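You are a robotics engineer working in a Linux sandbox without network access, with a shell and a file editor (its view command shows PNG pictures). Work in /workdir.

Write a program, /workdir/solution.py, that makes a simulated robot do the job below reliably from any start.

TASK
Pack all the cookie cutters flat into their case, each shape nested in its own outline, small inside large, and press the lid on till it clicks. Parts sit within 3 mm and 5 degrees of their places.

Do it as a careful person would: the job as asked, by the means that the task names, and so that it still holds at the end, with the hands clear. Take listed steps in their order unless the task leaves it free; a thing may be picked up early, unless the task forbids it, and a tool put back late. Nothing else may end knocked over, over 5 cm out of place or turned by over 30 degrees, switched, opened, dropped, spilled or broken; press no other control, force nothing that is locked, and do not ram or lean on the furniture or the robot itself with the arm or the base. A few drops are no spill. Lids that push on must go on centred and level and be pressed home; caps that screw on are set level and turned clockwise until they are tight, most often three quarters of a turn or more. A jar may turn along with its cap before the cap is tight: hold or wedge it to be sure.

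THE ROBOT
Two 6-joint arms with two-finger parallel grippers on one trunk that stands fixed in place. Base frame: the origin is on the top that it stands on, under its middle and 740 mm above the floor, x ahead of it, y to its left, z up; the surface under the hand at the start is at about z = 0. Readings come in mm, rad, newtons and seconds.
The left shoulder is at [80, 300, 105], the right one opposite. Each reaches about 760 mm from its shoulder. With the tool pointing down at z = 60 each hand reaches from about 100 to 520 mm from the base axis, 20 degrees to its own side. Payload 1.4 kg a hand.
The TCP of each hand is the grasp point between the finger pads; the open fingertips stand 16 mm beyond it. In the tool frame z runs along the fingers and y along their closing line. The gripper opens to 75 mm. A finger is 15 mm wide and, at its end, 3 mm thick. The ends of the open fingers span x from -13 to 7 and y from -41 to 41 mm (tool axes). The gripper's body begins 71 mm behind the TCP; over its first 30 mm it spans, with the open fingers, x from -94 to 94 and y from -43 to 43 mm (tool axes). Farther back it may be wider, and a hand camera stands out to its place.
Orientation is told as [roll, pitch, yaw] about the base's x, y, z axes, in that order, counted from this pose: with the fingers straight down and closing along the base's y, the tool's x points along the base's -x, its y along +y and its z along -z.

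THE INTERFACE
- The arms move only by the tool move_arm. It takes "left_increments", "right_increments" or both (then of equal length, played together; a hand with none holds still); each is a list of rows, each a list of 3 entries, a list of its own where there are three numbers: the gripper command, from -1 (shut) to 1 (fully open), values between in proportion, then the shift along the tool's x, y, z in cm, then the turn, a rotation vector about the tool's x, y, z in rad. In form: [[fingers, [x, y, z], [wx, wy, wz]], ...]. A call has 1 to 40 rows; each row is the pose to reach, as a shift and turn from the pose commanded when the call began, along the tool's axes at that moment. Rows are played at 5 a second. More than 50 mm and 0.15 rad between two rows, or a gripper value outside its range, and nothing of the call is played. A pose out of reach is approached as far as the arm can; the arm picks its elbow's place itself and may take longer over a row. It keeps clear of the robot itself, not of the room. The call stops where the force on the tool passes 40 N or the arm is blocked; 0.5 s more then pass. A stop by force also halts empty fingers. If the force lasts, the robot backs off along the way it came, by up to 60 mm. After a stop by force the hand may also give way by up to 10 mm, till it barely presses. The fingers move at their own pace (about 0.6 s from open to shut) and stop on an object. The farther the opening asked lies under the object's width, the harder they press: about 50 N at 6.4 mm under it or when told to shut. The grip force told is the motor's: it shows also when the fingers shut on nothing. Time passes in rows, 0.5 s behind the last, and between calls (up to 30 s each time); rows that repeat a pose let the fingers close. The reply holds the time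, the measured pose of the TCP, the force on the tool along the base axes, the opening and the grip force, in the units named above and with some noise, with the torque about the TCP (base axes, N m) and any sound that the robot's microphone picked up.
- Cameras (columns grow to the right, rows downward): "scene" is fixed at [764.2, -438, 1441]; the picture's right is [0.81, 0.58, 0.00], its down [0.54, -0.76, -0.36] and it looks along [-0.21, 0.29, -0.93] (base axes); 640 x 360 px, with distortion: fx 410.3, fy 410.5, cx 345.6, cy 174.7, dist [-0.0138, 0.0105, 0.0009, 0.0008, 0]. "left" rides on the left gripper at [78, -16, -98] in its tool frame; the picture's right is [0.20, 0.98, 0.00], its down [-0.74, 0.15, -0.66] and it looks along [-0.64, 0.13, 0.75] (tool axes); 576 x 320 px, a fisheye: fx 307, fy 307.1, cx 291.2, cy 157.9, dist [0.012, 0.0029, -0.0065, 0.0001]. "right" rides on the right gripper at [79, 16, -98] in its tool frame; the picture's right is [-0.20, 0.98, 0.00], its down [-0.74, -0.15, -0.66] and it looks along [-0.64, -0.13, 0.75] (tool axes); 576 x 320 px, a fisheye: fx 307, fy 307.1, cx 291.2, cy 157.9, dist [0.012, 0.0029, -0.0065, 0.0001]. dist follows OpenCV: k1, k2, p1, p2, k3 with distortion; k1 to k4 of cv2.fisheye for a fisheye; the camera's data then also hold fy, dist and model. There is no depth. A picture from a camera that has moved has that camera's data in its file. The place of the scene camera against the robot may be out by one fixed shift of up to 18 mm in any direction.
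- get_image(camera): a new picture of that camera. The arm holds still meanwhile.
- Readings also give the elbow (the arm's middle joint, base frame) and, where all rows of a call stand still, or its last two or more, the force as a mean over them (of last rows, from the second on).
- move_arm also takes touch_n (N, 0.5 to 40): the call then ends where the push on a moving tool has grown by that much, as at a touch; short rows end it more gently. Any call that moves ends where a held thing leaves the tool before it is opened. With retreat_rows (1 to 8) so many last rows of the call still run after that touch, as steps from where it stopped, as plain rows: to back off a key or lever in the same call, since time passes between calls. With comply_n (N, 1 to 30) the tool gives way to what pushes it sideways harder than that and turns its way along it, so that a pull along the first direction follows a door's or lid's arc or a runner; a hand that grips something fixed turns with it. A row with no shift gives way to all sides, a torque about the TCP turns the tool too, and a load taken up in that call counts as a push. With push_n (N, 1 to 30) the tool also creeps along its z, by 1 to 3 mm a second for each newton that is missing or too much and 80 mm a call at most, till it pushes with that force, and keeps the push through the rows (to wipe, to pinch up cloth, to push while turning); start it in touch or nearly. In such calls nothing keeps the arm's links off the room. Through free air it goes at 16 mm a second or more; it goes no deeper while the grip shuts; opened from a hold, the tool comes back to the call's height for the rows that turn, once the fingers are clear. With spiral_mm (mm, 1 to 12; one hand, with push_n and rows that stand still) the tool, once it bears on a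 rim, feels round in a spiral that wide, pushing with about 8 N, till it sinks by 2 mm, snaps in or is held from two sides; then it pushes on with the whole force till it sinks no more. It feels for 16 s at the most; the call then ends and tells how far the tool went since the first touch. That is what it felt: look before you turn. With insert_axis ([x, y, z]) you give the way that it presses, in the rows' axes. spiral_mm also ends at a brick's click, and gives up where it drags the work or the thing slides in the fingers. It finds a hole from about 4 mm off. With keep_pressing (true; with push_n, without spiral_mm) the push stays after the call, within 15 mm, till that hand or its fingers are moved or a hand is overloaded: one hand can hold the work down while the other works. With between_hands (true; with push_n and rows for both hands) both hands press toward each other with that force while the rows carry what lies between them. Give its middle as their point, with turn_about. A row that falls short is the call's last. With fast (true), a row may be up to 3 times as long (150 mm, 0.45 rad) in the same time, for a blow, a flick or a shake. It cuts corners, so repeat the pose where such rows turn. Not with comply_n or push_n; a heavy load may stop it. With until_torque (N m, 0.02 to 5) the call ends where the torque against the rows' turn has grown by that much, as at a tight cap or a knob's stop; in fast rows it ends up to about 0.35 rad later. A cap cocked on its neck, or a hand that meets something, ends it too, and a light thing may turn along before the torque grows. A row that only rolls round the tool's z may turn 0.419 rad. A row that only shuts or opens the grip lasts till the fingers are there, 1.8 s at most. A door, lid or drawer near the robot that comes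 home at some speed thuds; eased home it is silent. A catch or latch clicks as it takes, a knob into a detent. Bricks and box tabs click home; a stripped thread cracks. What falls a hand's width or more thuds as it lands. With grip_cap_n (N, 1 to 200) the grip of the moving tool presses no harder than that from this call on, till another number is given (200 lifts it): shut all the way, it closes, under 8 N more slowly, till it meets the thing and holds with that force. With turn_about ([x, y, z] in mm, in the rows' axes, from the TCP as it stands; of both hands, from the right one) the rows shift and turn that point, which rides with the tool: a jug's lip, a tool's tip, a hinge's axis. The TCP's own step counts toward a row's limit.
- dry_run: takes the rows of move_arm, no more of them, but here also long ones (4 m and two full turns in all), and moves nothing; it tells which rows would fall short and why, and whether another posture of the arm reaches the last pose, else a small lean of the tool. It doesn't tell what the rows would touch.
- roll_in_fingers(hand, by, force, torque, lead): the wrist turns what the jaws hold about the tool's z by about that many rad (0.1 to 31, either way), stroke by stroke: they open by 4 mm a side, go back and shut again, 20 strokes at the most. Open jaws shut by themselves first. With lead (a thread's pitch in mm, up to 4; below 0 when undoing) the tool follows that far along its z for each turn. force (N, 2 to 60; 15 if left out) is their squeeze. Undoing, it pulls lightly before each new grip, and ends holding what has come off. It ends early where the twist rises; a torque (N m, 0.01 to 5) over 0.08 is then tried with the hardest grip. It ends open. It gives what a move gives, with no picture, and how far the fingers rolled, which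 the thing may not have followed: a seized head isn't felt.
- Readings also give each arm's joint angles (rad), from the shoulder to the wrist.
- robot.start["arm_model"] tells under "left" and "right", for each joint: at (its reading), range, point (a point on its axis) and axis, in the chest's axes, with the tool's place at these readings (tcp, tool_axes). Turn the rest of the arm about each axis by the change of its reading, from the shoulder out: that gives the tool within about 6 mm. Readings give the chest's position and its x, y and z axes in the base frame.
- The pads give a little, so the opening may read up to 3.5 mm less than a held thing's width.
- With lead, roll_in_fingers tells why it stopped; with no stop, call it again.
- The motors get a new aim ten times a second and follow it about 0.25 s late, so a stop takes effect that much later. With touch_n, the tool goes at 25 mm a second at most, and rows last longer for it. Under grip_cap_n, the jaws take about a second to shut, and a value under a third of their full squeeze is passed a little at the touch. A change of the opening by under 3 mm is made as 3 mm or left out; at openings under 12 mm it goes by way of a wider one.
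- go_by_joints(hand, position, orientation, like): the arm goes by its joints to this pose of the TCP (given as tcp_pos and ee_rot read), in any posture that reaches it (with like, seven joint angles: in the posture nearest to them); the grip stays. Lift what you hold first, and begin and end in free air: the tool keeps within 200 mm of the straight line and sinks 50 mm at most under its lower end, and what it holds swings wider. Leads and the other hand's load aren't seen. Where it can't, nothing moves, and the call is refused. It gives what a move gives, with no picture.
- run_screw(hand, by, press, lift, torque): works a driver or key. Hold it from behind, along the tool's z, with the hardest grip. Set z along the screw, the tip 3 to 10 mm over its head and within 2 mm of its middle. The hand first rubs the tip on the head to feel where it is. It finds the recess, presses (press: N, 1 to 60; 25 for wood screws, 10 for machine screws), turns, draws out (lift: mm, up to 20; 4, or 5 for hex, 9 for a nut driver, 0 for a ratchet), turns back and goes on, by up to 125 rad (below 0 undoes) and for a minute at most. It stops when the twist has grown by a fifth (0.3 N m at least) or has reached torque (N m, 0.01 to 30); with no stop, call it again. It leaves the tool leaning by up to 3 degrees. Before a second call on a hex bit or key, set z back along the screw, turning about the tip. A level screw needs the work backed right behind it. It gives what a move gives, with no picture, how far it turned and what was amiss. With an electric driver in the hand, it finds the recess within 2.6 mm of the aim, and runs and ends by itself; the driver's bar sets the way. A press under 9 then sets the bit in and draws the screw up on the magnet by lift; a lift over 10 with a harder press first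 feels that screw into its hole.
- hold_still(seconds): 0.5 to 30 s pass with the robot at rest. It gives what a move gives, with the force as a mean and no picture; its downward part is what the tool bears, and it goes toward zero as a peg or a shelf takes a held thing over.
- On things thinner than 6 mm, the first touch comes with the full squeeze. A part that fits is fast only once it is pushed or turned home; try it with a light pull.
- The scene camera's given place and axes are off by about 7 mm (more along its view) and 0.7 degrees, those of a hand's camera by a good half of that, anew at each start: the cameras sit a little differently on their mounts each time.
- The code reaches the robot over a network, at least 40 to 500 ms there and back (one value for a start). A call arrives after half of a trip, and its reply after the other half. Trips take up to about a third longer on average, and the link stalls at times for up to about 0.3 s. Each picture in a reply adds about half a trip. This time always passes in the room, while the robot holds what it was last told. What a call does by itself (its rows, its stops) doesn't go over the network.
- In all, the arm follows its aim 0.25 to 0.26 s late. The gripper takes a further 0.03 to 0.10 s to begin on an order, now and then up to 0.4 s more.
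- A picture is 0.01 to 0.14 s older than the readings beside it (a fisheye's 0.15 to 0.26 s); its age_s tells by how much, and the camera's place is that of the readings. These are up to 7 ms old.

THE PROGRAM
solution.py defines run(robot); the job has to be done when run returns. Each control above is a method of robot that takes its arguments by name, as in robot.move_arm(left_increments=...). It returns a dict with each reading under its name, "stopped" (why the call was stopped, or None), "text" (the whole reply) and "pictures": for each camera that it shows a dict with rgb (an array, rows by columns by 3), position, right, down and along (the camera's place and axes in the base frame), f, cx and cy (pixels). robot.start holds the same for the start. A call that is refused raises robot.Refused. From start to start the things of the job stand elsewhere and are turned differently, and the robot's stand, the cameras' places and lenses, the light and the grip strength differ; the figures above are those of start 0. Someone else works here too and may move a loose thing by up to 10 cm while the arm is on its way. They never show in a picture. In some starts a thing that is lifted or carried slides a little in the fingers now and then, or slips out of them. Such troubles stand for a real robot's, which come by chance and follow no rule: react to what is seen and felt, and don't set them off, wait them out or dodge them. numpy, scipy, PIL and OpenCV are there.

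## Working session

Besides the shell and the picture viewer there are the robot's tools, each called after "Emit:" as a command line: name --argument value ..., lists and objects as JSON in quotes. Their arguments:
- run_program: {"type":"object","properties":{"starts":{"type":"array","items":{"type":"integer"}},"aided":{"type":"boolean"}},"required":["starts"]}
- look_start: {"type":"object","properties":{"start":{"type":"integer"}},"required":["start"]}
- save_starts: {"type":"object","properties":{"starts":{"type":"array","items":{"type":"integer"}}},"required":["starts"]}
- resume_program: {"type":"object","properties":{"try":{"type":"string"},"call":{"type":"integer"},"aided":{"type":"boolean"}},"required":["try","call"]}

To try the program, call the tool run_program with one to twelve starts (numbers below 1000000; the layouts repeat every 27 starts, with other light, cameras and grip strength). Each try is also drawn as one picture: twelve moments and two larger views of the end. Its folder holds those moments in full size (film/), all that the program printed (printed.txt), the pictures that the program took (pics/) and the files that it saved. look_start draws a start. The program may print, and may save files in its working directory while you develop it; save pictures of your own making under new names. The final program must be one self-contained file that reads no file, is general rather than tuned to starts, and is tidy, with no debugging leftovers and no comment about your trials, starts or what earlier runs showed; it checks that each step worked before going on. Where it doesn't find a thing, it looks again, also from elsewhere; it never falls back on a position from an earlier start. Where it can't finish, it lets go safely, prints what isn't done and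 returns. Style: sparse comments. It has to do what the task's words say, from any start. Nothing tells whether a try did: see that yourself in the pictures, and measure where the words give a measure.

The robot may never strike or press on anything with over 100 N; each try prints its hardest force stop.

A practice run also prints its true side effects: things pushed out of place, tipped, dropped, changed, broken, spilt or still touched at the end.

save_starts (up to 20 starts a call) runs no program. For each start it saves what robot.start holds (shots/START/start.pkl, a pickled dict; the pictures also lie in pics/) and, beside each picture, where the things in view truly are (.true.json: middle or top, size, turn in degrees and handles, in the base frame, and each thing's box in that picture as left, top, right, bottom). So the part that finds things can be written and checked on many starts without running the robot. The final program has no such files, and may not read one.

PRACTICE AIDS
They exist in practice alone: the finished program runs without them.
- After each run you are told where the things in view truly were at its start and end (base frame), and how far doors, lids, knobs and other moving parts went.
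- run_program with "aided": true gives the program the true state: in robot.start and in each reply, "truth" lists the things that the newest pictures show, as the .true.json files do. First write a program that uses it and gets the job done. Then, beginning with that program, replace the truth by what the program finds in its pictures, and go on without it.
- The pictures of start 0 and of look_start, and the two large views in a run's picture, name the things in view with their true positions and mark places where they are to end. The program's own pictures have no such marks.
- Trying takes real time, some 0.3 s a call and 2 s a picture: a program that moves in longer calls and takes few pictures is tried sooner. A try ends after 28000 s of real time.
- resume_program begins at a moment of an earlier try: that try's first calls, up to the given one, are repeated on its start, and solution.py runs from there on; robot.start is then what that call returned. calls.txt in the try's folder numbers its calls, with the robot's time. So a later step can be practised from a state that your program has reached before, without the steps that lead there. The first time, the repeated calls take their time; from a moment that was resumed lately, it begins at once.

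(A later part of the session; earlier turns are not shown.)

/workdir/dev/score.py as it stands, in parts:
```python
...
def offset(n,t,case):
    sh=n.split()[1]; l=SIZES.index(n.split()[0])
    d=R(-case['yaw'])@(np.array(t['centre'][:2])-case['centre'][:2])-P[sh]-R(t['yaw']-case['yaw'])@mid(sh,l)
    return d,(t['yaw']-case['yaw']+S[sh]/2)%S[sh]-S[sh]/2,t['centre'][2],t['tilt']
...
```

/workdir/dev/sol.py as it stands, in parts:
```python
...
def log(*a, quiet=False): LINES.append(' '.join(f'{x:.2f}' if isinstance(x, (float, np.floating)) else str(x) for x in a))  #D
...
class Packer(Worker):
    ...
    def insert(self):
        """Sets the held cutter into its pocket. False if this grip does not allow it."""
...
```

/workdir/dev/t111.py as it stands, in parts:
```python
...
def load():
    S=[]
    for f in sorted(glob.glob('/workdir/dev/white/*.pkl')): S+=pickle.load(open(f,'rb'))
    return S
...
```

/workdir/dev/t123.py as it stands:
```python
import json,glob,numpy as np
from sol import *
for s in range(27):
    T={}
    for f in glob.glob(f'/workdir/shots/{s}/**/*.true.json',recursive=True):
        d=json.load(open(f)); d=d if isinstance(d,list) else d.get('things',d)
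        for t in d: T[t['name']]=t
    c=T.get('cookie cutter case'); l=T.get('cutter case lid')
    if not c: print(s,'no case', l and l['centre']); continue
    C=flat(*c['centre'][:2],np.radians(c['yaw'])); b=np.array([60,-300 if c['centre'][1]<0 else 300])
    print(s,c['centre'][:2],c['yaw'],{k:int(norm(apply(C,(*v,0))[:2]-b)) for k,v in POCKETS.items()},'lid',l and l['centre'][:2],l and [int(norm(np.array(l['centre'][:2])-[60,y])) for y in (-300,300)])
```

```bash
cd /workdir; cat src/75_pack.py
```

```text
class Packer(Worker):
    """Packs the cutters from the smallest on, each larger one lowered over those in its pocket."""

    def __init__(self, robot):
        super().__init__(robot)
        self.redone = dict.fromkeys(POCKETS, 0)

    def fit_packed(self, view, case, cutter, spread, reaches=(6, 4, 3, 2, 2), shift=np.eye(4)):
        others = [(c.body, case @ c.place) for c in self.table.nests[cutter.shape] if c is not cutter]
        others += self.load_in_view() + [(case_body(), case)]
        return view.fit(cutter.body, case @ cutter.place @ shift, spread, reaches, others)

    def seek_packed(self, view, case, cutter):
        """Fits a cutter that lies flat in its pocket, but may have been pushed."""
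        spread = (3, 3, .3, .008, .008, .08)
        fit = self.fit_packed(view, case, cutter, spread)
        shifts = [flat(*xy) for xy in np.r_[circle(4, 6), circle(8, 10)]] + [flat(0, 0, .2), flat(0, 0, -.2)]
        if not fit.good(.72):
            fit = best_fit([fit] + [self.fit_packed(view, case, cutter, spread, shift=T) for T in shifts], 20)
        return fit

    def see_inner(self, view, case, cutter):
        """Measures a packed cutter that the held one partly hides, the more so the lower it is."""
        high = (inv(case) @ self.sight)[2, 3] > CASE_FLOOR + HEIGHT + 9
        fit = self.seek_packed(view, case, cutter) if high else self.fit_packed(view, case, cutter, (2, 2, .3, .008, .008, .05))
        steady = self.fit_packed(view, case, cutter, (.1, .1, .1, .002, .002, .002), (2, 2))
        log('  nest', cutter.level, high, fit.share, steady.share, fit.count, twist(inv(self.table.seat(cutter.shape)) @ inv(case) @ fit.place) * [1, 1, 1, 1e3, 1e3, 1e3], quiet=True)  #D
        if fit.good(min(max(steady.share + .17, .5), .75), 20):
            cutter.place = levelled(inv(case) @ fit.place, CASE_FLOOR)
        elif high and not steady.good(.3, 10):
            raise Trouble(f'the {cutter} does not show in its pocket')

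    def see_pocket(self, seat, over_nest):
        """Where the held cutter has to go: on its seat, or else round the one that stands there."""
        view, cutter, before = self.look(), self.held, self.table.case
        case = self.see_case(view)
        self.see_held(view, case)
        if case is None or gap(before, self.table.case)[0] > 20:
            raise Trouble('the case is not where it was')
        if over_nest:
            inner = self.table.nests[cutter.shape][-1]
            self.see_inner(view, case, inner)
            turn = wrap(yaw_of(inner.place) - yaw_of(seat), 2 * PI / SYMMETRY[cutter.shape])
            seat = flat(*inner.place[:2, 3], yaw_of(seat) + turn, CASE_FLOOR)
        goal = self.arm.camera() @ case @ seat
        if cutter.shape == 'round':
            goal = goal @ flat(0, 0, yaw_of(inv(goal) @ self.arm.tool() @ self.grasp))
        return goal

    def line_up(self, seat, over_nest, height):
        """Holds the cutter a little above a height, such that the shoulder lowers it onto its goal there."""
        arm, cutter = self.arm, self.held
        lean = np.interp(self.plan.polar(arm.tool()[:2, 3])[1], (170, 300), (.02, .035))
        tolerance = np.array([.55, .55, 2.2, lean, lean, 1 if cutter.shape == 'round' else .022])
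        threaded = bool(self.table.nests[cutter.shape]) and not over_nest
        for attempt in range(9):
            goal = raised(self.see_pocket(seat, over_nest), height)
            rise, *turn = arm.miss(self.grasp, goal)[2:5]
            cocked = threaded and norm(turn) > .09
            stop = arm.swung(goal, max(rise + 1, 4.5) if cocked else np.clip(rise, 4.5, 6))
            miss = arm.miss(self.grasp, stop)
            log('line up', height, rise, miss * [1, 1, 1, 1e3, 1e3, 1e3], norm(miss / tolerance))  #D
            if norm(miss / tolerance / [1, 1, 1.5, 2, 2, 1]) < 1.15 + .15 * attempt and not cocked:
                return goal
            if self.plan.rate(goal @ inv(self.grasp), arm.width, [cutter.shape], 0) == np.inf:
                raise Trouble(f'the {cutter} sits too badly in the fingers')
            if rise < 2.5:
                arm.sink(self.grasp, stop)
            if attempt % 3 == 2:
                arm.anchor()
            if not threaded and (norm(miss[:2]) > 5 or miss[2] > 8 or norm(miss[3:]) > .08):
                self.move([arm.angles(raised(stop, 4) @ inv(self.grasp))], step=8)
            arm.trim(self.grasp, stop, tolerance, 4 + int(max(miss[2], 0) / 6))
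        raise Trouble(f'the {cutter} could not be lined up')

    def pass_rim(self, seat, over_nest, rim):
        """Lowers the held cutter past a rim of that height."""
        arm = self.arm
        for _ in range(4):
            goal = self.line_up(seat, over_nest, rim - 1)
            arm.sink(self.grasp, raised(goal, -min(5.5, rim - 1.5)))
            miss = arm.miss(self.grasp, self.see_pocket(seat, over_nest))
            log('passed', rim, miss * [1, 1, 1, 1e3, 1e3, 1e3])  #D
            if miss[2] + 20 * norm(miss[3:5]) < max(rim - 2, 4) and norm(miss[:2]) < 2.5:
                return
            aside = arm.miss(self.grasp, goal)
            if norm(aside[:2]) > 2 and self.table.nests[self.held.shape]:  # it would hook the inner one on its way up
                arm.trim(self.grasp, raised(goal, aside[2] + 1), np.array([1, 1, 2, .05, .05, 1]), 2)
            arm.sink(self.grasp, raised(goal, 5))
            if over_nest and miss[2] < rim + 2:
                self.move([arm.angles(raised(goal, 25) @ inv(self.grasp))], step=8)
        raise Trouble(f'the {self.held} does not go in')

    def centre_nest(self, seat, rim):
        """Steers the held cutter past its seat, so that its wall pushes a stray one inside it to the middle."""
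        cutter = self.held
        inner = max(self.table.nests[cutter.shape], key=lambda c: norm((c.place - seat)[:2, 3]))
        off = (inner.place - seat)[:2, 3]
        if norm(off) > 1.7:
            play = (NEST_STEP - WALL) * (inner.level - cutter.level)
            log('SHEPHERD', str(inner), off)  #D
            self.line_up(flat(*-unit(off) * (play - .7)) @ seat, False, rim - 1)
            inner.place = flat(*-off + .7 * unit(off)) @ inner.place

    def settle(self, seat):
        """Takes the held cutter down to the floor of its pocket."""
        arm, nest = self.arm, self.table.nests[self.held.shape]
        rim = CASE_RIDGE - CASE_FLOOR if self.held.level == 0 else 2.5
        if nest:
            self.pass_rim(seat, True, HEIGHT)
        try:
            if nest:  # pushed high up, the inner ones would tip and jam
                arm.sink(self.grasp, raised(self.table.case @ seat, rim + 4), plumb=True)
                log('slid', arm.miss(self.grasp, self.table.case @ seat) * [1, 1, 1, 1e3, 1e3, 1e3])  #D
                self.centre_nest(seat, rim)
            self.pass_rim(seat, False, rim)
        except Trouble:
            miss = arm.miss(self.grasp, self.table.case @ seat)
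            log('LOW trouble', miss)  #D
            if arm.width < self.held_width - 12 or norm(miss[:2]) > (6 if nest else 3) or miss[2] > (18 if nest else 12):
                raise
            arm.sink(self.grasp, self.table.case @ seat, plumb=True)

    def insert(self):
        """Sets the held cutter into its pocket. False if this grip does not allow it."""
        arm, plan, table, cutter = self.arm, self.plan, self.table, self.held
        if arm is not self.main or not table.due(cutter) or tilt_of(self.grasp @ DOWN) > .63 or arm.width < 15:
            return False
        seats = [table.seat(cutter.shape, k) for k in range(SYMMETRY[cutter.shape])]
        costs = [plan.rate_fine(table.case @ seat @ inv(self.grasp), arm.width + 14, [cutter.shape]) for seat in seats]
        for seat in (seats[k] for k in np.argsort(costs)[:8] if costs[k] < np.inf):
            goal = arm.angles(table.case @ seat @ inv(self.grasp))
            path = self.way_to(plan.lifted(goal, HEIGHT + 15), [goal])
            if path:
                break
            plan.shunned.append(self.goal)
        else:
            return False
        self.travel(path)
        self.settle(seat)
        cutter.place = levelled(inv(table.case) @ arm.tool() @ self.grasp, CASE_FLOOR)
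        table.nests[cutter.shape].append(cutter)
        self.let_go()
        self.check_nest(cutter.shape, at_hand=True)
        return True

    def off_seat(self, cutter):
        """A packed cutter's distance from its seat in mm, and its turn or lean in degrees."""
        off = inv(self.table.seat(cutter.shape)) @ cutter.place
        turn = wrap(yaw_of(off), 2 * PI / SYMMETRY[cutter.shape]) * (cutter.shape != 'round')
        return norm(off[:3, 3]), np.degrees(max(abs(turn), tilt_of(off), abs(off[2, 3]) / 30))

    def measure_nest(self, view, case, nest):
        """How far each cutter of a nest is off its seat; nan for those that do not show."""
        outer, off = nest[-1], np.full((len(nest), 2), np.nan)
        lying, free = self.seek_packed(view, case, outer), self.fit_packed(view, case, outer, (4, 4, 4, .1, .1, .1))
        log('CHECK', str(outer), lying.share, free.share, twist(inv(case @ self.table.seat(outer.shape)) @ lying.place)[:2], twist(inv(case @ self.table.seat(outer.shape)) @ free.place)[:5] * [1, 1, 1, 1e3, 1e3])  #D
        if lying.good(max(.62, free.share - .12)):
            outer.place = levelled(inv(case) @ lying.place, CASE_FLOOR)
            off[-1] = self.off_seat(outer)
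        elif free.good(.75):
            outer.place = inv(case) @ free.place
            off[-1] = self.off_seat(outer)
        for k, cutter in reversed(list(enumerate(nest[:-1]))):
            fit = self.fit_packed(view, case, cutter, (1.5, 1.5, .3, .008, .008, .03), (4, 3, 2, 2))
            if fit.good(.6, 20):
                cutter.place = levelled(inv(case) @ fit.place, CASE_FLOOR)
                off[k] = self.off_seat(cutter)
        log('  inner', off.ravel())  #D
        return off

    def check_nest(self, shape, at_hand=False):
        """Looks at a nest, from more sides if in doubt, and marks a cutter that has to be set in anew."""
        table, nest, sights = self.table, self.table.nests[shape], []
        limit = np.minimum(np.array([2.3, 3.8]) * (1 + .1 * self.redone[shape]), (2.9, 4.8))
        if nest[-1].level > 0:  # the next larger cutter will centre this nest
            limit[0] = 4.5
        for attempt in range(-at_hand, 4):
            target = apply(table.case @ table.seat(shape), HEIGHT * UP)
            view = self.go_and_look(target, attempt) if attempt >= 0 else self.look()
            case = self.see_case(view)
            if case is None:
                self.find_case()
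                continue
            off = self.measure_nest(view, case, nest)
            if np.isfinite(off[-1]).all():
                sights.append(off)
                bad = np.ma.median(np.ma.masked_invalid(sights), axis=0).filled(0) > limit
                unseen = nest[-1].level == 0 and np.isnan(sights).all(0).any()
                if len(sights) == 3 or not (bad.any() or unseen):
                    break
        if sights and not bad.any():
            return
        self.redone[shape] += 1
        if not sights:
            cutter = table.unpack(shape)
            trouble, cutter.shape = Trouble(f'the {cutter} does not show in its pocket'), None
            raise trouble
        nest[np.argmax(bad[:, 1]) if bad[:, 1].any() else -1].faulty = True
        raise Trouble(f'the {nest[np.argmax(bad.any(1))]} is not on its seat')

    def find_cutter(self, spot):
        """Looks for the cutter that the table has at a spot. None if there is none."""
        near = spot.place[:2, 3]
        for attempt in range(3):
            view = self.go_and_look(np.r_[near, HEIGHT / 2], attempt + self.setbacks)
            cutter = self.spot_cutter(view, spot.level, near, 40 + 40 * attempt)
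            if cutter:
                return cutter
        log('PHANTOM', str(spot), near)  #D
        self.table.remove(spot)
        self.table.empty_spots.append(spot)
        self.survey()
        return None

    def search(self, level):
        """Looks all over the table for a cutter, first where the scene picture does not show it bare."""
        table = self.table
        unknown = cv2.blur(np.float32(table.top.top & ~table.top.bare), (61, 61))
        targets = [xy for xy in GRID[::58, ::58].reshape(-1, 2)
                   if table.overhang[cell(xy)] < 30 and self.plan.polar(xy)[1] < 780 and xy[0] > 0]
        for xy in [table.case[:2, 3]] + sorted(targets, key=lambda xy: -unknown[cell(xy)]):
            view = self.go_and_look(np.r_[xy, HEIGHT / 2], len(self.plan.shunned), heights=(150, 200))
            self.spot_cutter(view, level, xy, 130)
            self.survey()
            spots = [c for c in table.loose if c.level == level]
            if spots:
                return spots
        table.empty_spots.clear()
        raise Trouble(f'a {SIZES[level]} cutter was not found')

    def take(self, spot):
        """Picks a cutter up, across it or else by a wall. False if there is no way to it."""
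        cutter, plan = spot if spot.shape else self.find_cutter(spot), self.plan
        if cutter is None:
            return False
        # From above, one on its side shows too few edges for a closer look; the wide open fingers need none.
        if cutter.on_side and self.pick(cutter, lambda: plan.straddles(cutter), lambda cutter: None):
            return True
        return (self.pick(cutter, lambda: plan.picks(cutter, cutter.place), self.see_again)
                or self.pick(cutter, lambda: plan.pinches(cutter), self.see_again))

    def fetch(self, spot):
        """Takes a cutter or one that is in its way, with the other arm if need be."""
        cutter = spot if spot.shape else self.find_cutter(spot)
        if cutter is None:
            return
        near = [c for c in self.table.loose if gap(c.place, cutter.place)[0] < c.radius + cutter.radius + 25]
        near.sort(key=lambda c: c.level)
        around = [c for c in near if c.level < cutter.level and norm((c.place - cutter.place)[:2, 3]) < 15]
        if any(self.take(c) for c in dict.fromkeys(around + [cutter] + near) if c in self.table.loose):
            return
        if self.nearer_to_idle(cutter):
            self.change_arms()
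            if self.take(cutter):
                return
        if self.setbacks and not self.table.covers(cutter.place[:2, 3]) and self.shove(cutter):
            return
        trouble, cutter.shape = Trouble(f'there is no clear way to the {cutter}'), None
        raise trouble

    def next_cutter(self):
        """The cutter to take next: one that lies amiss in the case, else one of the smallest. None if all are in."""
        table = self.table
        strays = [c for c in table.loose if table.covers(c.place[:2, 3]) and table.missing(c.level)]
        if strays:
            return max(strays, key=lambda c: c.place[2, 3])
        for shape, nest in table.nests.items():
            if any(cutter.faulty for cutter in nest):
                return table.unpack(shape)
        for level in (3, 2, 1, 0):
            if table.missing(level):
                spots = [c for c in table.loose if c.level == level] or self.search(level)
                return min(spots, key=lambda c: abs(self.plan.polar(c.place[:2, 3])[1] - 330) - 1000 * bool(c.shape))
        return None

    def stow(self):
        """Packs the held cutter, or else stands it aside for a better grip."""
        cutter, plan = self.held, self.plan
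        self.attempts += 1
        if self.attempts > 1:
            self.find_case()
        if self.attempts > 2 or not self.insert():
            self.set_aside(lambda place: any(grip.cost < 50 for grip in plan.picks(cutter, place)))
            if self.attempts > 1 and self.table.nests[cutter.shape]:
                self.check_nest(cutter.shape)
        self.survey()

    def pack_next(self):
        """Packs one more cutter. True once all are in and have been looked over."""
        if self.held is None:
            if self.arm is not self.main:
                self.change_arms()
            cutter = self.next_cutter()
            if cutter is None:
                for shape in POCKETS:
                    self.check_nest(shape)
                return True
            self.fetch(cutter)
        if self.held is not None:
            self.stow()
        return False

    def pack(self):
        if not any(self.persist(self.pack_next, 14) for _ in range(60)):
            raise Trouble('the cutters did not all go in')
```

```bash
cd /workdir; cat dev/score.py; cd dev; python3 score.py 057_start287; grep -n -i "heart" ../runs/057_start287/log.txt | cut -c1-220 | head -40
```

```text
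"""score.py RUN...: true offsets of the cutters (aided runs), last sight of each; bbox offsets taken out"""
import pickle,sys,numpy as np
sys.path.insert(0,'/workdir/dev')
from sol import outline_of,SIZES
P={'star':(-45,45),'heart':(45,45),'round':(-45,-45),'square':(45,-45)}; S={'star':72,'heart':360,'round':1e-9,'square':90}
def mid(sh,l):
    p=outline_of(sh,l); return (p.max(0)+p.min(0))/2
def R(a): a=np.radians(a); return np.array([[np.cos(a),-np.sin(a)],[np.sin(a),np.cos(a)]])
def offset(n,t,case):
    sh=n.split()[1]; l=SIZES.index(n.split()[0])
    d=R(-case['yaw'])@(np.array(t['centre'][:2])-case['centre'][:2])-P[sh]-R(t['yaw']-case['yaw'])@mid(sh,l)
    return d,(t['yaw']-case['yaw']+S[sh]/2)%S[sh]-S[sh]/2,t['centre'][2],t['tilt']
if __name__=='__main__':
  for run in sys.argv[1:]:
    st,L=pickle.load(open(f'/workdir/runs/{run}/log.pkl','rb')); o={}; case=None
    for e in L:
        T={t['name']:t for t in e.get('r',{}).get('truth',[])}
        case=T.get('cookie cutter case',case)
        for n,t in T.items():
            if n.endswith('cutter') and case: o[n]=offset(n,t,case)
    print(run,'; '.join(f"{n[:2]}{n.split()[1][:2]} {np.hypot(*d):.1f}"+(f' {y:.0f}d' if abs(y)>1.5 else '')+(f' z{z} t{t}' if abs(z-19)>1 or t>1 else '') for n,(d,y,z,t) in sorted(o.items(),key=lambda k:k[0].split()[::-1])))
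057_start287 lahe 1.4; mehe 3.0; smhe 2.5; laro 1.4; mero 0.6; smro 1.6; tiro 1.6; lasq 1.1; mesq 2.0; smsq 1.2; last 0.7; mest 0.8; smst 1.4
183:spot 2 [663. -63.] 0.00 heart 0.91 94
184:pick small heart cutter [652.5 -62.9  -0.5] cost 10.20 q [ 233.1  946.7 1072.8  465.5 -311.  1161.2] tilt 0.78 23.32
223:take small heart cutter 2.00 1.80 [  6.1 -17.1  -5.9]
237:pick small heart cutter [161.4  64.1   0. ] cost 3.20 q [1188.4  424.7 1712.1 1048.8  -29.  1890.7] tilt 0.00 53.48
251:take small heart cutter 37.48 36.90 [-0.5 -1.1 -0.2]
284:CHECK small heart cutter 0.86 0.91 [0.1 0. ] [ 0.3 -0.3 -1.  -0.4 -2.6]
682:spot 1 [378.   3.] 0.00 heart 0.97 114
683:pick medium heart cutter [374.6   3.6   0.3] cost 3.21 q [ 801.9  747.3 1173.2 1305.   273.3 1633.8] tilt 0.30 60.48
697:take medium heart cutter 44.48 43.90 [-0.   0.3  0.1]
750:CHECK medium heart cutter 0.98 0.98 [-0.1  0.9] [ 0.1  1.  -0.5 -4.1 -6.5]
847:spot 0 [ 342. -354.] 0.00 heart 0.90 137
848:pick large heart cutter [ 340.  -354.7   -0.5] cost 3.18 q [-188.3    1.6 2231.8  673.5 -137.7 -473.1] tilt 0.30 67.48
861:take large heart cutter 51.48 51.00 [-0.3 -1.6 -1.3]
944:CHECK large heart cutter 0.82 0.69 [0.1 0.9] [ -0.5   0.4   0.5 -17.5   0. ]
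1231:CHECK large heart cutter 0.85 0.80 [0.4 0.4] [ 0.2  0.4  0.3 12.6 10.4]
```

```bash
cd /workdir; sed -n '862,947p;1226,1233p' runs/057_start287/log.txt | cut -c1-170; cat > dev/t133.py <<'E'
import pickle,sys,numpy as np
sys.path.insert(0,'/workdir/dev')
from score import offset
st,L=pickle.load(open(f'/workdir/runs/{sys.argv[1]}/log.pkl','rb')); case=None; last=None
for i,e in enumerate(L):
    T={t['name']:t for t in e.get('r',{}).get('truth',[])}
    case=T.get('cookie cutter case',case)
    s=''
    for n,t in sorted(T.items()):
        if sys.argv[2] in n and case:
            d,y,z,tl=offset(n,t,case)
            if np.hypot(*d)<15 and z<21: s+=f" {n[:2]} {d[0]:.1f},{d[1]:.1f} {y:.0f}d"
    if s and s!=last: print(i+1,s); last=s
E
cd dev; python3 t133.py 057_start287 heart | tail -25
```

```text
follow [ 0.   1.7  0.2 -0.4 -0.1  0.3] [ 0 -1 -1  1  0  0]
#512 right
held 0.91 123 [ 1.1  1.1  1.4  4.  -6.5  7.3]
follow [-2.5  0.3  0.6 -2.7 -2.1 -4.6] [ 1  1  1 -1  1  1]
#516 right
case 0.85 132 [ 0.8  1.   1.1  8.8  2.8 -1.4]
held 0.96 129 [-0.3 -0.2  0.2 -0.4  1.   1.9]
  nest 1 True 0.92 0.89 49 [-0.2  0.8 -0.1  0.2 -1.9  5.8]
line up 21.00 15.02 [ -0.7  -2.5   9.  -18.1   5.7   1. ] 6.25
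follow [ 0.3  6.9 -5.2  4.8  0.  -1.7] [ 0 -1  1 -1 -1  0]
nudge [ 0.   5.   0.  -2.4  0.   0. ] [ 1.   6.3 -1.8  0.2  1.6 -0. ] [ 0.  25.5  0.   7.3  0.   0. ]
#519 right
case 0.79 117 [-0.1  0.5  0.1  0.6 -1.4 -6.3]
held 0.93 125 [ 0.   0.  -0.  -3.   2.6 -4. ]
  nest 1 False 0.70 0.64 16 [-0.3  0.5 -0.2 -2.5  0.9 20.6]
line up 21.00 5.95 [  0.1  -0.6  -0.  -10.6  11.3   4.5] 1.15
nudge [0. 9. 0. 0. 0. 0.] [-0.3  7.  -1.1  1.  -1.   0. ] [ 0.  24.5  0.   0.   0.   0. ]
nudge [0. 9. 0. 0. 0. 0.] [-0.4 14.2  0.2  0.4  0.5  0.1] [ 0. 26.  0.  0.  0.  0.]
nudge [0. 5. 0. 0. 0. 0.] [-0.9 12.2 -1.7  1.6  0.6 -0.2] [ 0. 26.  0.  0.  0.  0.]
nudge [ 0.  -6.3  0.   0.   0.   0. ] [ 0.7 -0.7  0.4 -1.1  0.2  0.3] [ 0.  29.8  0.   0.   0.   0. ]
nudge [ 0.  -5.8  0.   0.   0.   0. ] [-0.4 -1.5  2.1 -0.3  0.1 -0.1] [ 0.  29.8  0.   0.   0.   0. ]
nudge [ 0.  -5.6  0.   0.   0.   0. ] [ 1.7 -1.8 -0.2 -0.2  0.2 -0.2] [ 0.  29.8  0.   0.   0.   0. ]
#526 right
case 0.85 152 [-0.2  0.3  0.2 -0.8 -2.9 -4.5]
held 0.95 106 [-0.5 -0.3  0.3 -6.3  3.3 -6.8]
  nest 1 False 0.88 0.32 29 [ -1.   -0.5  -0.2  -1.7   2.4 -10.6]
passed 22.00 [  0.3  -0.7  13.7 -25.2  20.7  20.6]
nudge [ 0.   6.9  0.  -2.2  0.   0. ] [ 0.5 14.3 -1.8 -0.1 -0.1  0.4] [ 0.  26.   0.  10.8  0.   0. ]
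slid [ -1.6  -2.    8.3 -42.9  28.5  -0.4]
#528 right
case 0.84 147 [-0.1  0.3  0.  -0.9 -2.3 -3.8]
held 0.94 103 [ 0.5  0.3 -0.2  6.9 -8.6  3.7]
line up 4.00 3.98 [ -1.6  -2.7  -0.5 -43.8  27.4   7.2] 5.90
nudge [  0.    0.    0.  -11.7   0.    0. ] [  0.2  -0.2  -0.  -15.7  -0.6  -0.1] [ 0.   0.   0.  13.7  0.   0. ]
nudge [0.  0.  0.  3.9 0.  0. ] [-0.6  0.4 -0.1  8.5  0.4 -0.2] [ 0.   0.   0.  13.5  0.   0. ]
nudge [ 0.   0.   0.  -4.6  0.   0. ] [ 0.1 -0.7  1.5 -2.   0.   0. ] [0.  0.  0.  8.4 0.  0. ]
nudge [ 0.   0.   0.  -4.1  0.   0. ] [-0.2  0.1 -0.2 -0.2  0.1 -0.1] [ 0.   0.   0.  11.8  0.   0. ]
#533 right
case 0.83 146 [-0.2  0.1 -0.1 -1.4 -1.8 -3.2]
held 0.95 104 [-0.1 -0.1  0.1 -0.4  1.2 -0.8]
line up 4.00 4.30 [ -0.6  -0.7  -0.2 -36.3  24.1   7.2] 2.14
nudge [ 0.   0.   0.  -3.6  0.   0. ] [-0.2 -0.1 -0.6 -5.5 -0.3  0.5] [ 0.   0.   0.  16.8  0.   0. ]
nudge [0.  0.  0.  2.5 0.  0. ] [ 0.5 -0.5  1.  -0.7 -0.1 -0.5] [0.  0.  0.  7.5 0.  0. ]
nudge [0.  0.  0.  2.2 0.  0. ] [ 0.2  0.1  0.1  0.  -0.   0.1] [ 0.   0.   0.  11.7  0.   0. ]
nudge [0. 0. 0. 2. 0. 0.] [ 0.1 -0.2 -0.5  3.9  0.1  0.1] [ 0.   0.   0.  14.7  0.   0. ]
#538 right
case 0.85 148 [-0.3  0.1  0.3 -0.5 -1.2 -2.6]
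held 0.96 106 [ 0.1  0.  -0.  -0.9 -0.7 -1.5]
line up 4.00 4.25 [ -0.2  -0.1  -0.3 -35.3  22.    5.6] 1.27
nudge [0. 9. 0. 0. 0. 0.] [-0.1  3.8 -1.8 -0.  -1.3 -0. ] [ 0.  20.4  0.   0.   0.   0. ]
nudge [0. 9. 0. 0. 0. 0.] [ 1.2  3.5 -0.3 -2.1 -0.3 -0.3] [ 0.  24.3  0.   0.   0.   0. ]
nudge [0. 9. 0. 0. 0. 0.] [ 0.3  2.9  0.2 -1.6 -0.1  0.2] [ 0.  24.3  0.   0.   0.   0. ]
#542 right
case 0.81 140 [-0.8  0.5 -0.  -0.6  0.6 -0.5]
held 0.87 96 [ 0.4  0.3 -0.2  6.8 -4.   3.4]
passed 5.00 [  0.4   1.3   4.6 -29.6  18.9   5.9]
nudge [  0.    0.    0.    6.5   0.  -15.8] [ -0.2  -0.8   0.5  -0.4  -0.1 -12. ] [ 0.   0.   0.  12.2  0.  12.4]
nudge [ 0.   0.   0.   6.7  0.  -4.5] [-0.1  0.1 -0.   0.4  0.4 -2. ] [ 0.   0.   0.  17.2  0.  16.3]
nudge [  0.  -10.7   0.    0.    0.    0. ] [  0.1 -11.5   1.3  -0.8  -0.1  -0.1] [ 0.  29.8  0.   0.   0.   0. ]
#546 right
case 0.81 141 [-0.6  0.3  0.1  0.2  0.4  0.8]
held 0.93 102 [-0.6 -0.3  0.4 -5.9  4.2 -4.1]
line up 4.00 5.60 [  0.6   0.5  -0.1 -33.5  17.1  17.4] 1.99
nudge [0.  0.  0.  2.8 0.  8.6] [-0.6 -0.2  0.2  7.4  0.5  9.5] [ 0.   0.   0.  17.   0.  15.6]
nudge [ 0.   0.   0.  -4.6  0.   0. ] [-0.5  0.3 -0.6 -3.8 -0.5 -0.5] [ 0.   0.   0.  14.3  0.   0. ]
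#549 right
case 0.83 144 [-0.4  0.3  0.1  0.1  0.1  0.7]
held 0.95 104 [ 0.   0.  -0.   0.5  0.1  0.7]
line up 4.00 5.48 [ -0.2   0.1  -0.  -33.7  20.8   9.5] 1.26
nudge [0. 9. 0. 0. 0. 0.] [-1.1  5.7  0.3  0.4  0.3  0.7] [ 0.  24.3  0.   0.   0.   0. ]
nudge [0. 9. 0. 0. 0. 0.] [-1.5  7.1 -1.7  0.3 -0.4 -0.8] [ 0.  26.9  0.   0.   0.   0. ]
nudge [0.  8.2 0.  0.  0.  0. ] [-1.   3.3  0.  -2.4 -0.2  0.4] [ 0.  26.9  0.   0.   0.   0. ]
nudge [0.  4.9 0.  0.  0.  0. ] [ 0.5  3.7  0.3 -1.6 -0.2  0.2] [ 0.  26.9  0.   0.   0.   0. ]
#554 right
case 0.80 137 [-0.5  0.3 -0.1 -0.2  0.5  0.4]
steady 0.67 0.80
passed 5.00 [  0.1   0.5   1.2 -35.7  22.5   9.4]
follow [-0.  -5.9  7.  -5.8  0.6 -0.6] [ 0 -1 -1  1  0  0]
#557 right
tip 0.98 [-0.1  0.2] True [-2.5  2.2  0.4]
tip 0.98 [0.4 0.4] True [-2.4  2.1  0.5]
case 0.88 150 [-0.1 -0.4  0.4  5.3  6.3  8.3]
CHECK large heart cutter 0.82 0.69 [0.1 0.9] [ -0.5   0.4   0.5 -17.5   0. ]
  inner [2.1 0.7 2.  0.5 0.9 0. ]
#558 scene
survey 0 0 0 [ 13.  -23.3]
follow [-3.9 -1.  -4.9 -0.   3.7  2.7] [-1  1 -1  1  0  0]
#722 right
tip 1.14 [-0.2 -0.2] True [-2.5  2.2  0.4]
tip 0.99 [0.1 0.3] True [-2.5  2.2  0.5]
case 0.87 143 [-0.7  0.5 -0.8 -2.3 -0.3  2.7]
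CHECK large heart cutter 0.85 0.80 [0.4 0.4] [ 0.2  0.4  0.3 12.6 10.4]
  inner [2.  1.  1.8 0.9 0.6 0.4]
follow [-5.2  3.  -0.8  5.3  1.8 -5.8] [ 1 -1  1  1  1 -1]
179  sm 0.3,0.4 0d
446  me 0.3,1.1 0d sm 0.3,0.4 0d
522  me -0.5,0.4 0d sm 0.3,0.4 0d
524  me 0.3,-0.3 0d sm 0.3,0.4 0d
529  me 2.4,3.2 0d sm 1.7,1.8 0d
530  me 1.0,1.8 1d sm 1.7,1.8 0d
531  me 1.0,1.8 0d sm 1.7,1.8 0d
534  me 2.4,3.2 0d sm 1.7,1.8 0d
536  me 1.7,2.5 0d sm 1.7,1.8 0d
543  me 1.7,2.5 1d sm 1.7,1.8 0d
545  sm 2.4,2.5 1d
547  sm 1.7,1.8 1d
550  me 1.0,1.8 1d sm 1.7,1.8 1d
552  me 1.7,2.5 1d sm 1.7,1.8 1d
555  la 1.0,1.1 0d me 1.7,2.5 1d sm 1.7,1.8 1d
671  me 1.7,2.5 1d sm 1.7,1.8 1d
686  la 1.0,1.1 0d me 1.7,2.5 1d sm 1.7,1.8 1d
```

```bash
cd /workdir; cat dev/t132.py; cd dev; ./build.sh >/dev/null 2>&1; python3 t123.py | cut -c1-200; cat build.sh
```

```text
import json,glob,numpy as np
R=lambda a:np.array([[np.cos(a),-np.sin(a)],[np.sin(a),np.cos(a)]])
B={'R':np.array([60,-300.]),'L':np.array([60,300.])}
for lay,extra in ((6,17),(0,18),(3,4),(26,0),(10,27)):
    t=[x for f in glob.glob(f'/workdir/shots/{lay}/pics/*scene*.true.json') for x in json.load(open(f)).get('things',[]) ] if 0 else None
    f=glob.glob(f'/workdir/shots/{lay}/**/*scene*.true.json',recursive=True)[0]; J=json.load(open(f)); J=J if isinstance(J,list) else next(v for v in J.values() if isinstance(v,list))
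    l=[x for x in J if 'lid' in x['name']][0]; c0=np.array(l['centre'][:2])+[extra,0]; y0=np.radians(l['yaw'])
    d0=min(np.linalg.norm(c0-b) for b in B.values()); out=[]
    for arm,b in B.items():
      for slant in (0,.25):
        best=(0,)
        for face in range(4):
          for s in np.arange(-85,86,10):
            for sg in (-1,1):
              c=c0.copy(); y=y0+face*np.pi/2; P=np.array([-100.,s]); f=R(sg*slant)@[1,0]
              for k in range(16):
                p=c+R(y)@P
                if np.linalg.norm(p-b)>762: break
                g=d0-min(np.linalg.norm(c-q) for q in B.values())
                if g>best[0]: best=(round(g),face,s,sg,k*5,round(np.linalg.norm(c0+R(y0+face*np.pi/2)@P-b)))
                c=c+5*R(y)@f; y+=5*(P[0]*f[1]-P[1]*f[0])/125**2
        out.append((arm,slant,best))
    print(lay,c0,l['yaw'],round(d0),out)
0 [438.0, -198.0] -45.0 {'star': 412, 'heart': 453, 'round': 330, 'square': 379} lid [805.0, -118.0] [766, 854]
1 [320.0, -300.0] -90.0 {'star': 308, 'heart': 308, 'round': 219, 'square': 219} lid [590.0, -389.0] [537, 869]
2 [438.0, -198.0] -45.0 {'star': 412, 'heart': 453, 'round': 330, 'square': 379} lid [742.0, -263.0] [683, 884]
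3 [438.0, -198.0] -45.0 {'star': 412, 'heart': 453, 'round': 330, 'square': 379} lid [807.0, -121.0] [768, 857]
4 no case [736.0, -189.0, 21.0]
5 [368.0, -127.0] -45.0 {'star': 388, 'heart': 409, 'round': 299, 'square': 326} lid [721.0, -90.0] [693, 767]
6 [500.0, -80.0] 0.0 {'star': 475, 'heart': 552, 'round': 432, 'square': 515} lid [793.0, 60.0] [816, 771]
7 no case [779.0, -188.0, 21.0]
8 [368.0, -198.0] -45.0 {'star': 349, 'heart': 385, 'round': 264, 'square': 310} lid [681.0, -60.0] [665, 717]
9 [403.0, -163.0] -45.0 {'star': 397, 'heart': 429, 'round': 311, 'square': 350} lid [789.0, -202.0] [735, 885]
10 [438.0, -198.0] -45.0 {'star': 412, 'heart': 453, 'round': 330, 'square': 379} lid [791.0, -276.0] [731, 930]
11 [438.0, -198.0] -45.0 {'star': 412, 'heart': 453, 'round': 330, 'square': 379} lid [781.0, -172.0] [732, 861]
12 [438.0, -198.0] -45.0 {'star': 412, 'heart': 453, 'round': 330, 'square': 379} lid [798.0, -156.0] [751, 867]
13 [368.0, -127.0] -45.0 {'star': 388, 'heart': 409, 'round': 299, 'square': 326} lid [694.0, -154.0] [650, 779]
14 [368.0, -127.0] -45.0 {'star': 388, 'heart': 409, 'round': 299, 'square': 326} lid [685.0, -235.0] [628, 822]
15 [269.0, -297.0] 135.0 {'star': 217, 'heart': 145, 'round': 272, 'square': 219} lid [-120.0, -189.0] [211, 521]
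16 [438.0, -198.0] -45.0 {'star': 412, 'heart': 453, 'round': 330, 'square': 379} lid [761.0, -124.0] [722, 819]
17 [438.0, -198.0] -45.0 {'star': 412, 'heart': 453, 'round': 330, 'square': 379} lid [702.0, -578.0] [699, 1087]
18 [403.0, -233.0] -45.0 {'star': 367, 'heart': 412, 'round': 287, 'square': 343} lid [733.0, -230.0] [676, 856]
19 [368.0, -127.0] -45.0 {'star': 388, 'heart': 409, 'round': 299, 'square': 326} lid [706.0, -102.0] [675, 760]
20 [368.0, -127.0] -45.0 {'star': 388, 'heart': 409, 'round': 299, 'square': 326} lid [668.0, -44.0] [659, 698]
21 [438.0, -198.0] -45.0 {'star': 412, 'heart': 453, 'round': 330, 'square': 379} lid [700.0, -99.0] [670, 754]
22 [368.0, 198.0] -135.0 {'star': 385, 'heart': 349, 'round': 310, 'square': 264} lid [388.0, -206.0] [341, 603]
23 [438.0, -198.0] -45.0 {'star': 412, 'heart': 453, 'round': 330, 'square': 379} lid [756.0, -276.0] [696, 903]
24 [269.0, -297.0] 135.0 {'star': 217, 'heart': 145, 'round': 272, 'square': 219} lid [-115.0, -159.0] [224, 491]
25 [368.0, -127.0] -45.0 {'star': 388, 'heart': 409, 'round': 299, 'square': 326} lid [759.0, -208.0] [705, 864]
26 [368.0, -127.0] -45.0 {'star': 388, 'heart': 409, 'round': 299, 'square': 326} lid [809.0, -181.0] [758, 890]
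#!/bin/bash
cd /workdir; cat src/[0-9]*.py > dev/sol.py; cp dev/sol.py solution.py
[ -n "$1" ] && cat "$@" >> solution.py
python3 -m py_compile solution.py
```

```bash
cd /workdir; sed -n 1,149p src/50_arm.py; cat src/40_kin.py
```

```text
class Joints:
    """Drives an arm by its joint angles, allowing for the friction and the play of its gears."""

    PLAY = np.array([2.6, 0, 0, 0, 0, 0]) / 1000
    GAIN = np.array([.6, .8, 1.1, .45, .4, .6])
    STICK = np.array([[5, 23, 15, 12, 14, 16], [5, 29, 24, 11, 14, 16]]) / 1000
    SCATTER = np.array([2.5, 3., 2.8, 1.2, 1.5, 2.5]) / 1000
    STIFFNESS = np.array([80, 80, 80, 12, 10, 10]) * 1000

    def __init__(self, robot, side):
        self.robot, self.side, self.chain = robot, side, Chain(robot.start, side)
        self.drag = np.array([[4, 14, 9, 9, 8, 8], [4, 17, 17, 9, 8, 8]]) / 1000
        self.stick = self.STICK.copy()
        self.opening, self.q, self.heard = 75., np.zeros(6), ''
        self.read(robot.start)
        self.aim, self.sure = self.motor, False

    def read(self, reply):
        q = np.array(reply[self.side + '_joint angles'])[[0, 1, 3, 4, 5, 6]] - [0, 0, 0, 0, PI / 2, 0]
        if self.side == 'left':
            q *= [-1, 1, 1, 1, -1, -1]
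        weight = np.array([10, 10, 10, 1500, 1500, 1500])
        J = self.chain.jacobian(q) * weight[:, None]
        miss = twist(inv(self.chain.forward(q)) @ read_pose(reply, self.side)) * weight
        self.motor = q + np.linalg.solve(J.T @ J + 2000 ** 2 * np.eye(6), J.T @ miss)
        self.q = np.clip(self.q, self.motor - self.PLAY, self.motor + self.PLAY)
        self.width = reply[self.side + '_finger_gap']
        self.heard += ' '.join(line for line in reply.get('text', '').splitlines() if 'heard' in line)
        self.reply = reply

    def balls(self, q):
        """Centres and radii of balls that enclose the arm."""
        hand = apply(self.chain.forward(q), [[-35, 0, -95], [0, 0, 0], [80, 0, -105]])
        line = np.vstack([self.chain.base * [1, 1, 0], self.chain.base, self.chain.joints(q), hand])
        line = np.c_[line, (35, 40, 42, 40, 45, 60, 40, 30)]
        return (line[:-1] + np.linspace(0, 1, 7)[:, None, None] * np.diff(line, axis=0)).reshape(-1, 4)

    def jump(self, q):
        """Goes to joint angles by the robot's own way. This absolute order makes the commanded pose known."""
        T = self.chain.forward(q)
        angles = Rotation.from_matrix((T @ DOWN)[:3, :3]).as_euler('xyz')
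        try:
            self.read(self.robot.go_by_joints(hand=self.side, position=T[:3, 3].tolist(), orientation=angles.tolist(),
                                              like=list(self.reply[self.side + '_joint angles'])))
        except self.robot.Refused:
            log('ANCHOR refused')  #D
            return
        self.aim, self.sure = (self.motor, False) if self.reply['stopped'] else (q, True)

    def anchor(self):
        self.jump(np.clip(self.motor, self.chain.low + [.03, .03, .05, .03, .03, .03], self.chain.high - .03))
        self.doubt_friction(.01)

    def doubt_friction(self, limit):
        """Forgets what a touch may have added to the learned friction."""
        self.stick = np.clip(self.stick, self.STICK - limit, self.STICK + limit)

    def rows(self, path):
        back, rows, turn = inv(self.chain.forward(self.aim)), [], np.zeros(3)
        for q in path:
            d = twist(back @ self.chain.forward(q))
            turn = min(d[3:], d[3:] - 2 * PI * unit(d[3:]), key=lambda w: norm(w - turn))
            rows.append([self.opening / 37.5 - 1, (d[:3] / 10).tolist(), turn.tolist()])
        return {self.side + '_increments': rows}

    def objection(self, path):
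        """What the robot has against a path: None, or 'way', or 'end' if its last pose is at fault."""
        orders = self.in_range(self.orders(path, 38.)[0])
        text = self.robot.dry_run(**self.rows(orders[::-((len(orders) - 1) // 40 + 1)][::-1]))['text']
        log('dry', text[:200], quiet=True) if 'short' in text else 0  #D
        return None if 'short' not in text else 'end' if 'no clear posture' in text else 'way'

    def in_range(self, path):
        return np.clip(path, self.chain.low + .002, self.chain.high - .002)

    def play(self, path, **options):
        """Plays joint angles as rows and tells whether they ran to their end."""
        for k in range(0, len(path), 24):
            part = self.in_range(path[k:k + 24])
            self.read(self.robot.move_arm(**self.rows(part), **options))
            self.aim = part[-1]
            if self.reply['stopped'] or 'out of reach' in self.reply['text'] or 'short' in self.reply['text']:
                log('STOP', self.reply['text'].split('_elbow')[-1].replace('\n', ' ')[:400])  #D
                self.aim, self.sure = self.motor, False
                return False
        return True

    def grip(self, opening, **options):
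        self.opening = min(opening, 75.)
        self.play([self.aim], **options)

    def spaced(self, path, step, careful=True):
        """The path after its first point, cut into rows of at most step mm."""
        fine = [a + (b - a) * k / 4 for a, b in zip(path, path[1:]) for k in range(4)] + path[-1:]
        poses = [self.chain.forward(q) for q in fine]
        sizes = [max(np.multiply(gap(A, B), (1, 330))) for A, B in zip(poses, poses[1:])]
        # Quick moves of a stretched arm read as a large force.
        sizes = np.maximum(sizes, [np.abs(b - a)[1:3].max() * 300 / max(a[2] - FOREARM_BEND, .15) * careful
                                   for a, b in zip(fine, fine[1:])])
        length = np.r_[0, np.cumsum(sizes) + 1e-6 * np.arange(1, len(fine))]
        marks = np.linspace(0, length[-1], int(length[-1] / step) + 2)[1:]
        return list(np.array([np.interp(marks, length, column) for column in np.array(fine).T]).T)

    def friction(self, table, way, q):
        """How far an order has to lead each joint that goes that way. The shoulder's friction grows with its load."""
        return way * table[(way < 0).astype(int), range(6)] * [1, 1.25 * self.chain.loads(q)[0] + .25, 1, 1, 1, 1]

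    def orders(self, path, step):
        """Rows that lead each joint along a path by its friction, with the joints' last ways and changes."""
        link, way, legs = self.q, np.zeros(6), [[self.aim]]
        for q in path:
            change = q - link
            if (change * way < -.002)[1:3].any():  # a heavy joint has to arrive before it turns back
                legs.append(legs[-1][-1:])
            way = np.where(np.abs(change) > .002, np.sign(change), way)
            link = np.where(np.abs(change) > .002, q, link)
            legs[-1].append(q + self.friction(self.drag, way, q) + way * self.PLAY)
        return [q for leg in legs for q in self.spaced(leg, step) + leg[-1:] * 2], way, change

    def follow(self, path, step=38., free=True, **options):
        """Runs through joint angles and, in free air, learns the joints' friction from where they stop."""
        orders, way, change = self.orders(path, step)
        self.q = self.q - 10 * way
        done = self.play(orders, **options)
        log('follow', (self.q - path[-1]) * 1000, way.astype(int), quiet=True)  #D
        if done and free:
            short = (path[-1] - self.q) * way * (np.abs(change) > .008)
            self.drag[(way < 0).astype(int), range(6)] += np.clip(.3 * short, -.003, .003)
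        return done

    def pressed(self, q, force):
        """The order that makes the tool bear down with that force where it rests at q."""
        return q - force * self.chain.jacobian(q)[:3].T @ self.chain.forward(q)[2, :3] / self.STIFFNESS

    def nudge(self, change, free=True):
        """Shifts joints by small angles with one pulse just past their static friction."""
        before, sign, way, joint = self.motor, np.sign(change), (change < 0).astype(int), np.arange(6)
        turn = np.where(change != 0, self.q + change + sign * self.PLAY - before, 0)
        peak, end = before + self.friction(self.stick, sign, before) + turn / self.GAIN, before + turn
        if not self.play(self.spaced([self.aim, peak], 46., False) + self.spaced([peak, end], 46., False) + [end]):
            raise Trouble('the arm was stopped')
        short = (end - self.motor) * sign * free
        log('nudge', turn * 1000, (self.motor - before) * 1000, self.stick[way, joint] * abs(sign) * 1000, quiet=True)  #D
        self.stick[way, joint] = np.clip(self.stick[way, joint] + np.clip(.6 * short / self.GAIN, -.006, .005), 0, .06)

    def best_nudge(self, J, miss):
        """The joint shifts that best undo a weighted miss, given that each shift scatters."""
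        best, least, size = np.zeros(6), dot(miss, miss), dot(J.T, J.T)
        for used in itertools.product((False, True), repeat=6):
# ---------------------------------------------------------------- the arms

SHOULDER, UPPER_ARM, FOREARM, FOREARM_BEND, WRIST = 20., 264., 252.2, .2402, 73.9
TCP = np.array([44.1, 0., 166.3])
DOWN = pose(turn=(0, PI, 0))
BY_BASE, BY_SHOULDER, BY_WRIST = np.eye(6)[[0, 1, 3]]


class Chain:
    """Kinematics of an arm, with the joints of both arms counted like those of the right one."""

    def __init__(self, start, side):
        model = start['arm_model'][side]
        self.base = np.array(start['chest position']) + np.r_[model['point'][0][:2], model['point'][1][2]]
        limits = np.array(model['range'])[[0, 1, 3, 4, 5, 6]] - np.array([0, 0, 0, 0, PI / 2, 0])[:, None]
        if side == 'left':
            limits[0] = -limits[0, ::-1]
        self.low, self.high = limits.T
        self.low[2] = FOREARM_BEND + .1

    def joints(self, q):
        """Places of the elbow, the wrist's first joint and its middle."""
        a = np.array([q[1], q[1] + q[2] - FOREARM_BEND, q[1] + q[2] + q[3]])
        links = np.array([UPPER_ARM, FOREARM, WRIST])
        r = SHOULDER + np.cumsum(links * np.sin(a))
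        return self.base + np.c_[r * np.cos(q[0]), r * np.sin(q[0]), np.cumsum(links * np.cos(a))]

    def loads(self, q):
        """Measures of the weight that hangs on the shoulder, the elbow and the wrist."""
        elbow, wrist, hand = norm((self.joints(q) - self.base)[:, :2]) * np.r_[np.sign(q[1] + .08), 1, 1]
        hand += 55 * np.sin(q[1] + q[2] + q[3])
        return np.array([hand + .8 * wrist + 1.2 * elbow, hand + .8 * wrist - 1.8 * elbow, hand - wrist]) / 1000

    def forward(self, q):
        T = (pose(self.joints(q)[2], (0, 0, q[0])) @ pose(turn=(0, q[1] + q[2] + q[3], 0))
             @ pose(turn=(q[4], 0, 0)) @ pose(turn=(0, 0, q[5])))
        T[:3, 3] += T[:3, :3] @ TCP
        return T

    def inverse(self, T):
        """Joint angles for a pose; the elbow stays just short of straight where it is too far."""
        w = apply(T, -TCP) - self.base
        swing = np.arctan2(w[1], w[0])
        M = flat(0, 0, -swing)[:3, :3] @ T[:3, :3]
        pitch = np.arctan2(M[0, 2], M[2, 2]) % (2 * PI)
        r, z = np.hypot(*w[:2]) - SHOULDER - WRIST * np.sin(pitch), w[2] - WRIST * np.cos(pitch)
        bend = np.arccos(np.clip((r * r + z * z - UPPER_ARM ** 2 - FOREARM ** 2) / (2 * UPPER_ARM * FOREARM), -1, .989))
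        lift = np.arctan2(r, z) - np.arctan2(FOREARM * np.sin(bend), UPPER_ARM + FOREARM * np.cos(bend))
        return np.array([swing, lift, bend + FOREARM_BEND, pitch - lift - bend - FOREARM_BEND,
                         -np.arcsin(np.clip(M[1, 2], -1, 1)), np.arctan2(M[1, 0], M[1, 1])])

    def jacobian(self, q):
        """Shift and turn of the tool, in its own axes, for each joint."""
        back = inv(self.forward(q))
        return np.array([twist(back @ self.forward(q + 1e-5 * e)) for e in np.eye(6)]).T / 1e-5

    def margin(self, q):
        """How far the joints stay from their ends and the elbow from straight."""
        return min((q - self.low).min(), (self.high - q).min(), (q[2] - FOREARM_BEND - .12) / 2)


def read_pose(reply, side):
    T = pose(reply[side + '_tcp_pos'])
    T[:3, :3] = Rotation.from_euler('xyz', reply[side + '_ee_rot']).as_matrix() @ DOWN[:3, :3]
    return T
```

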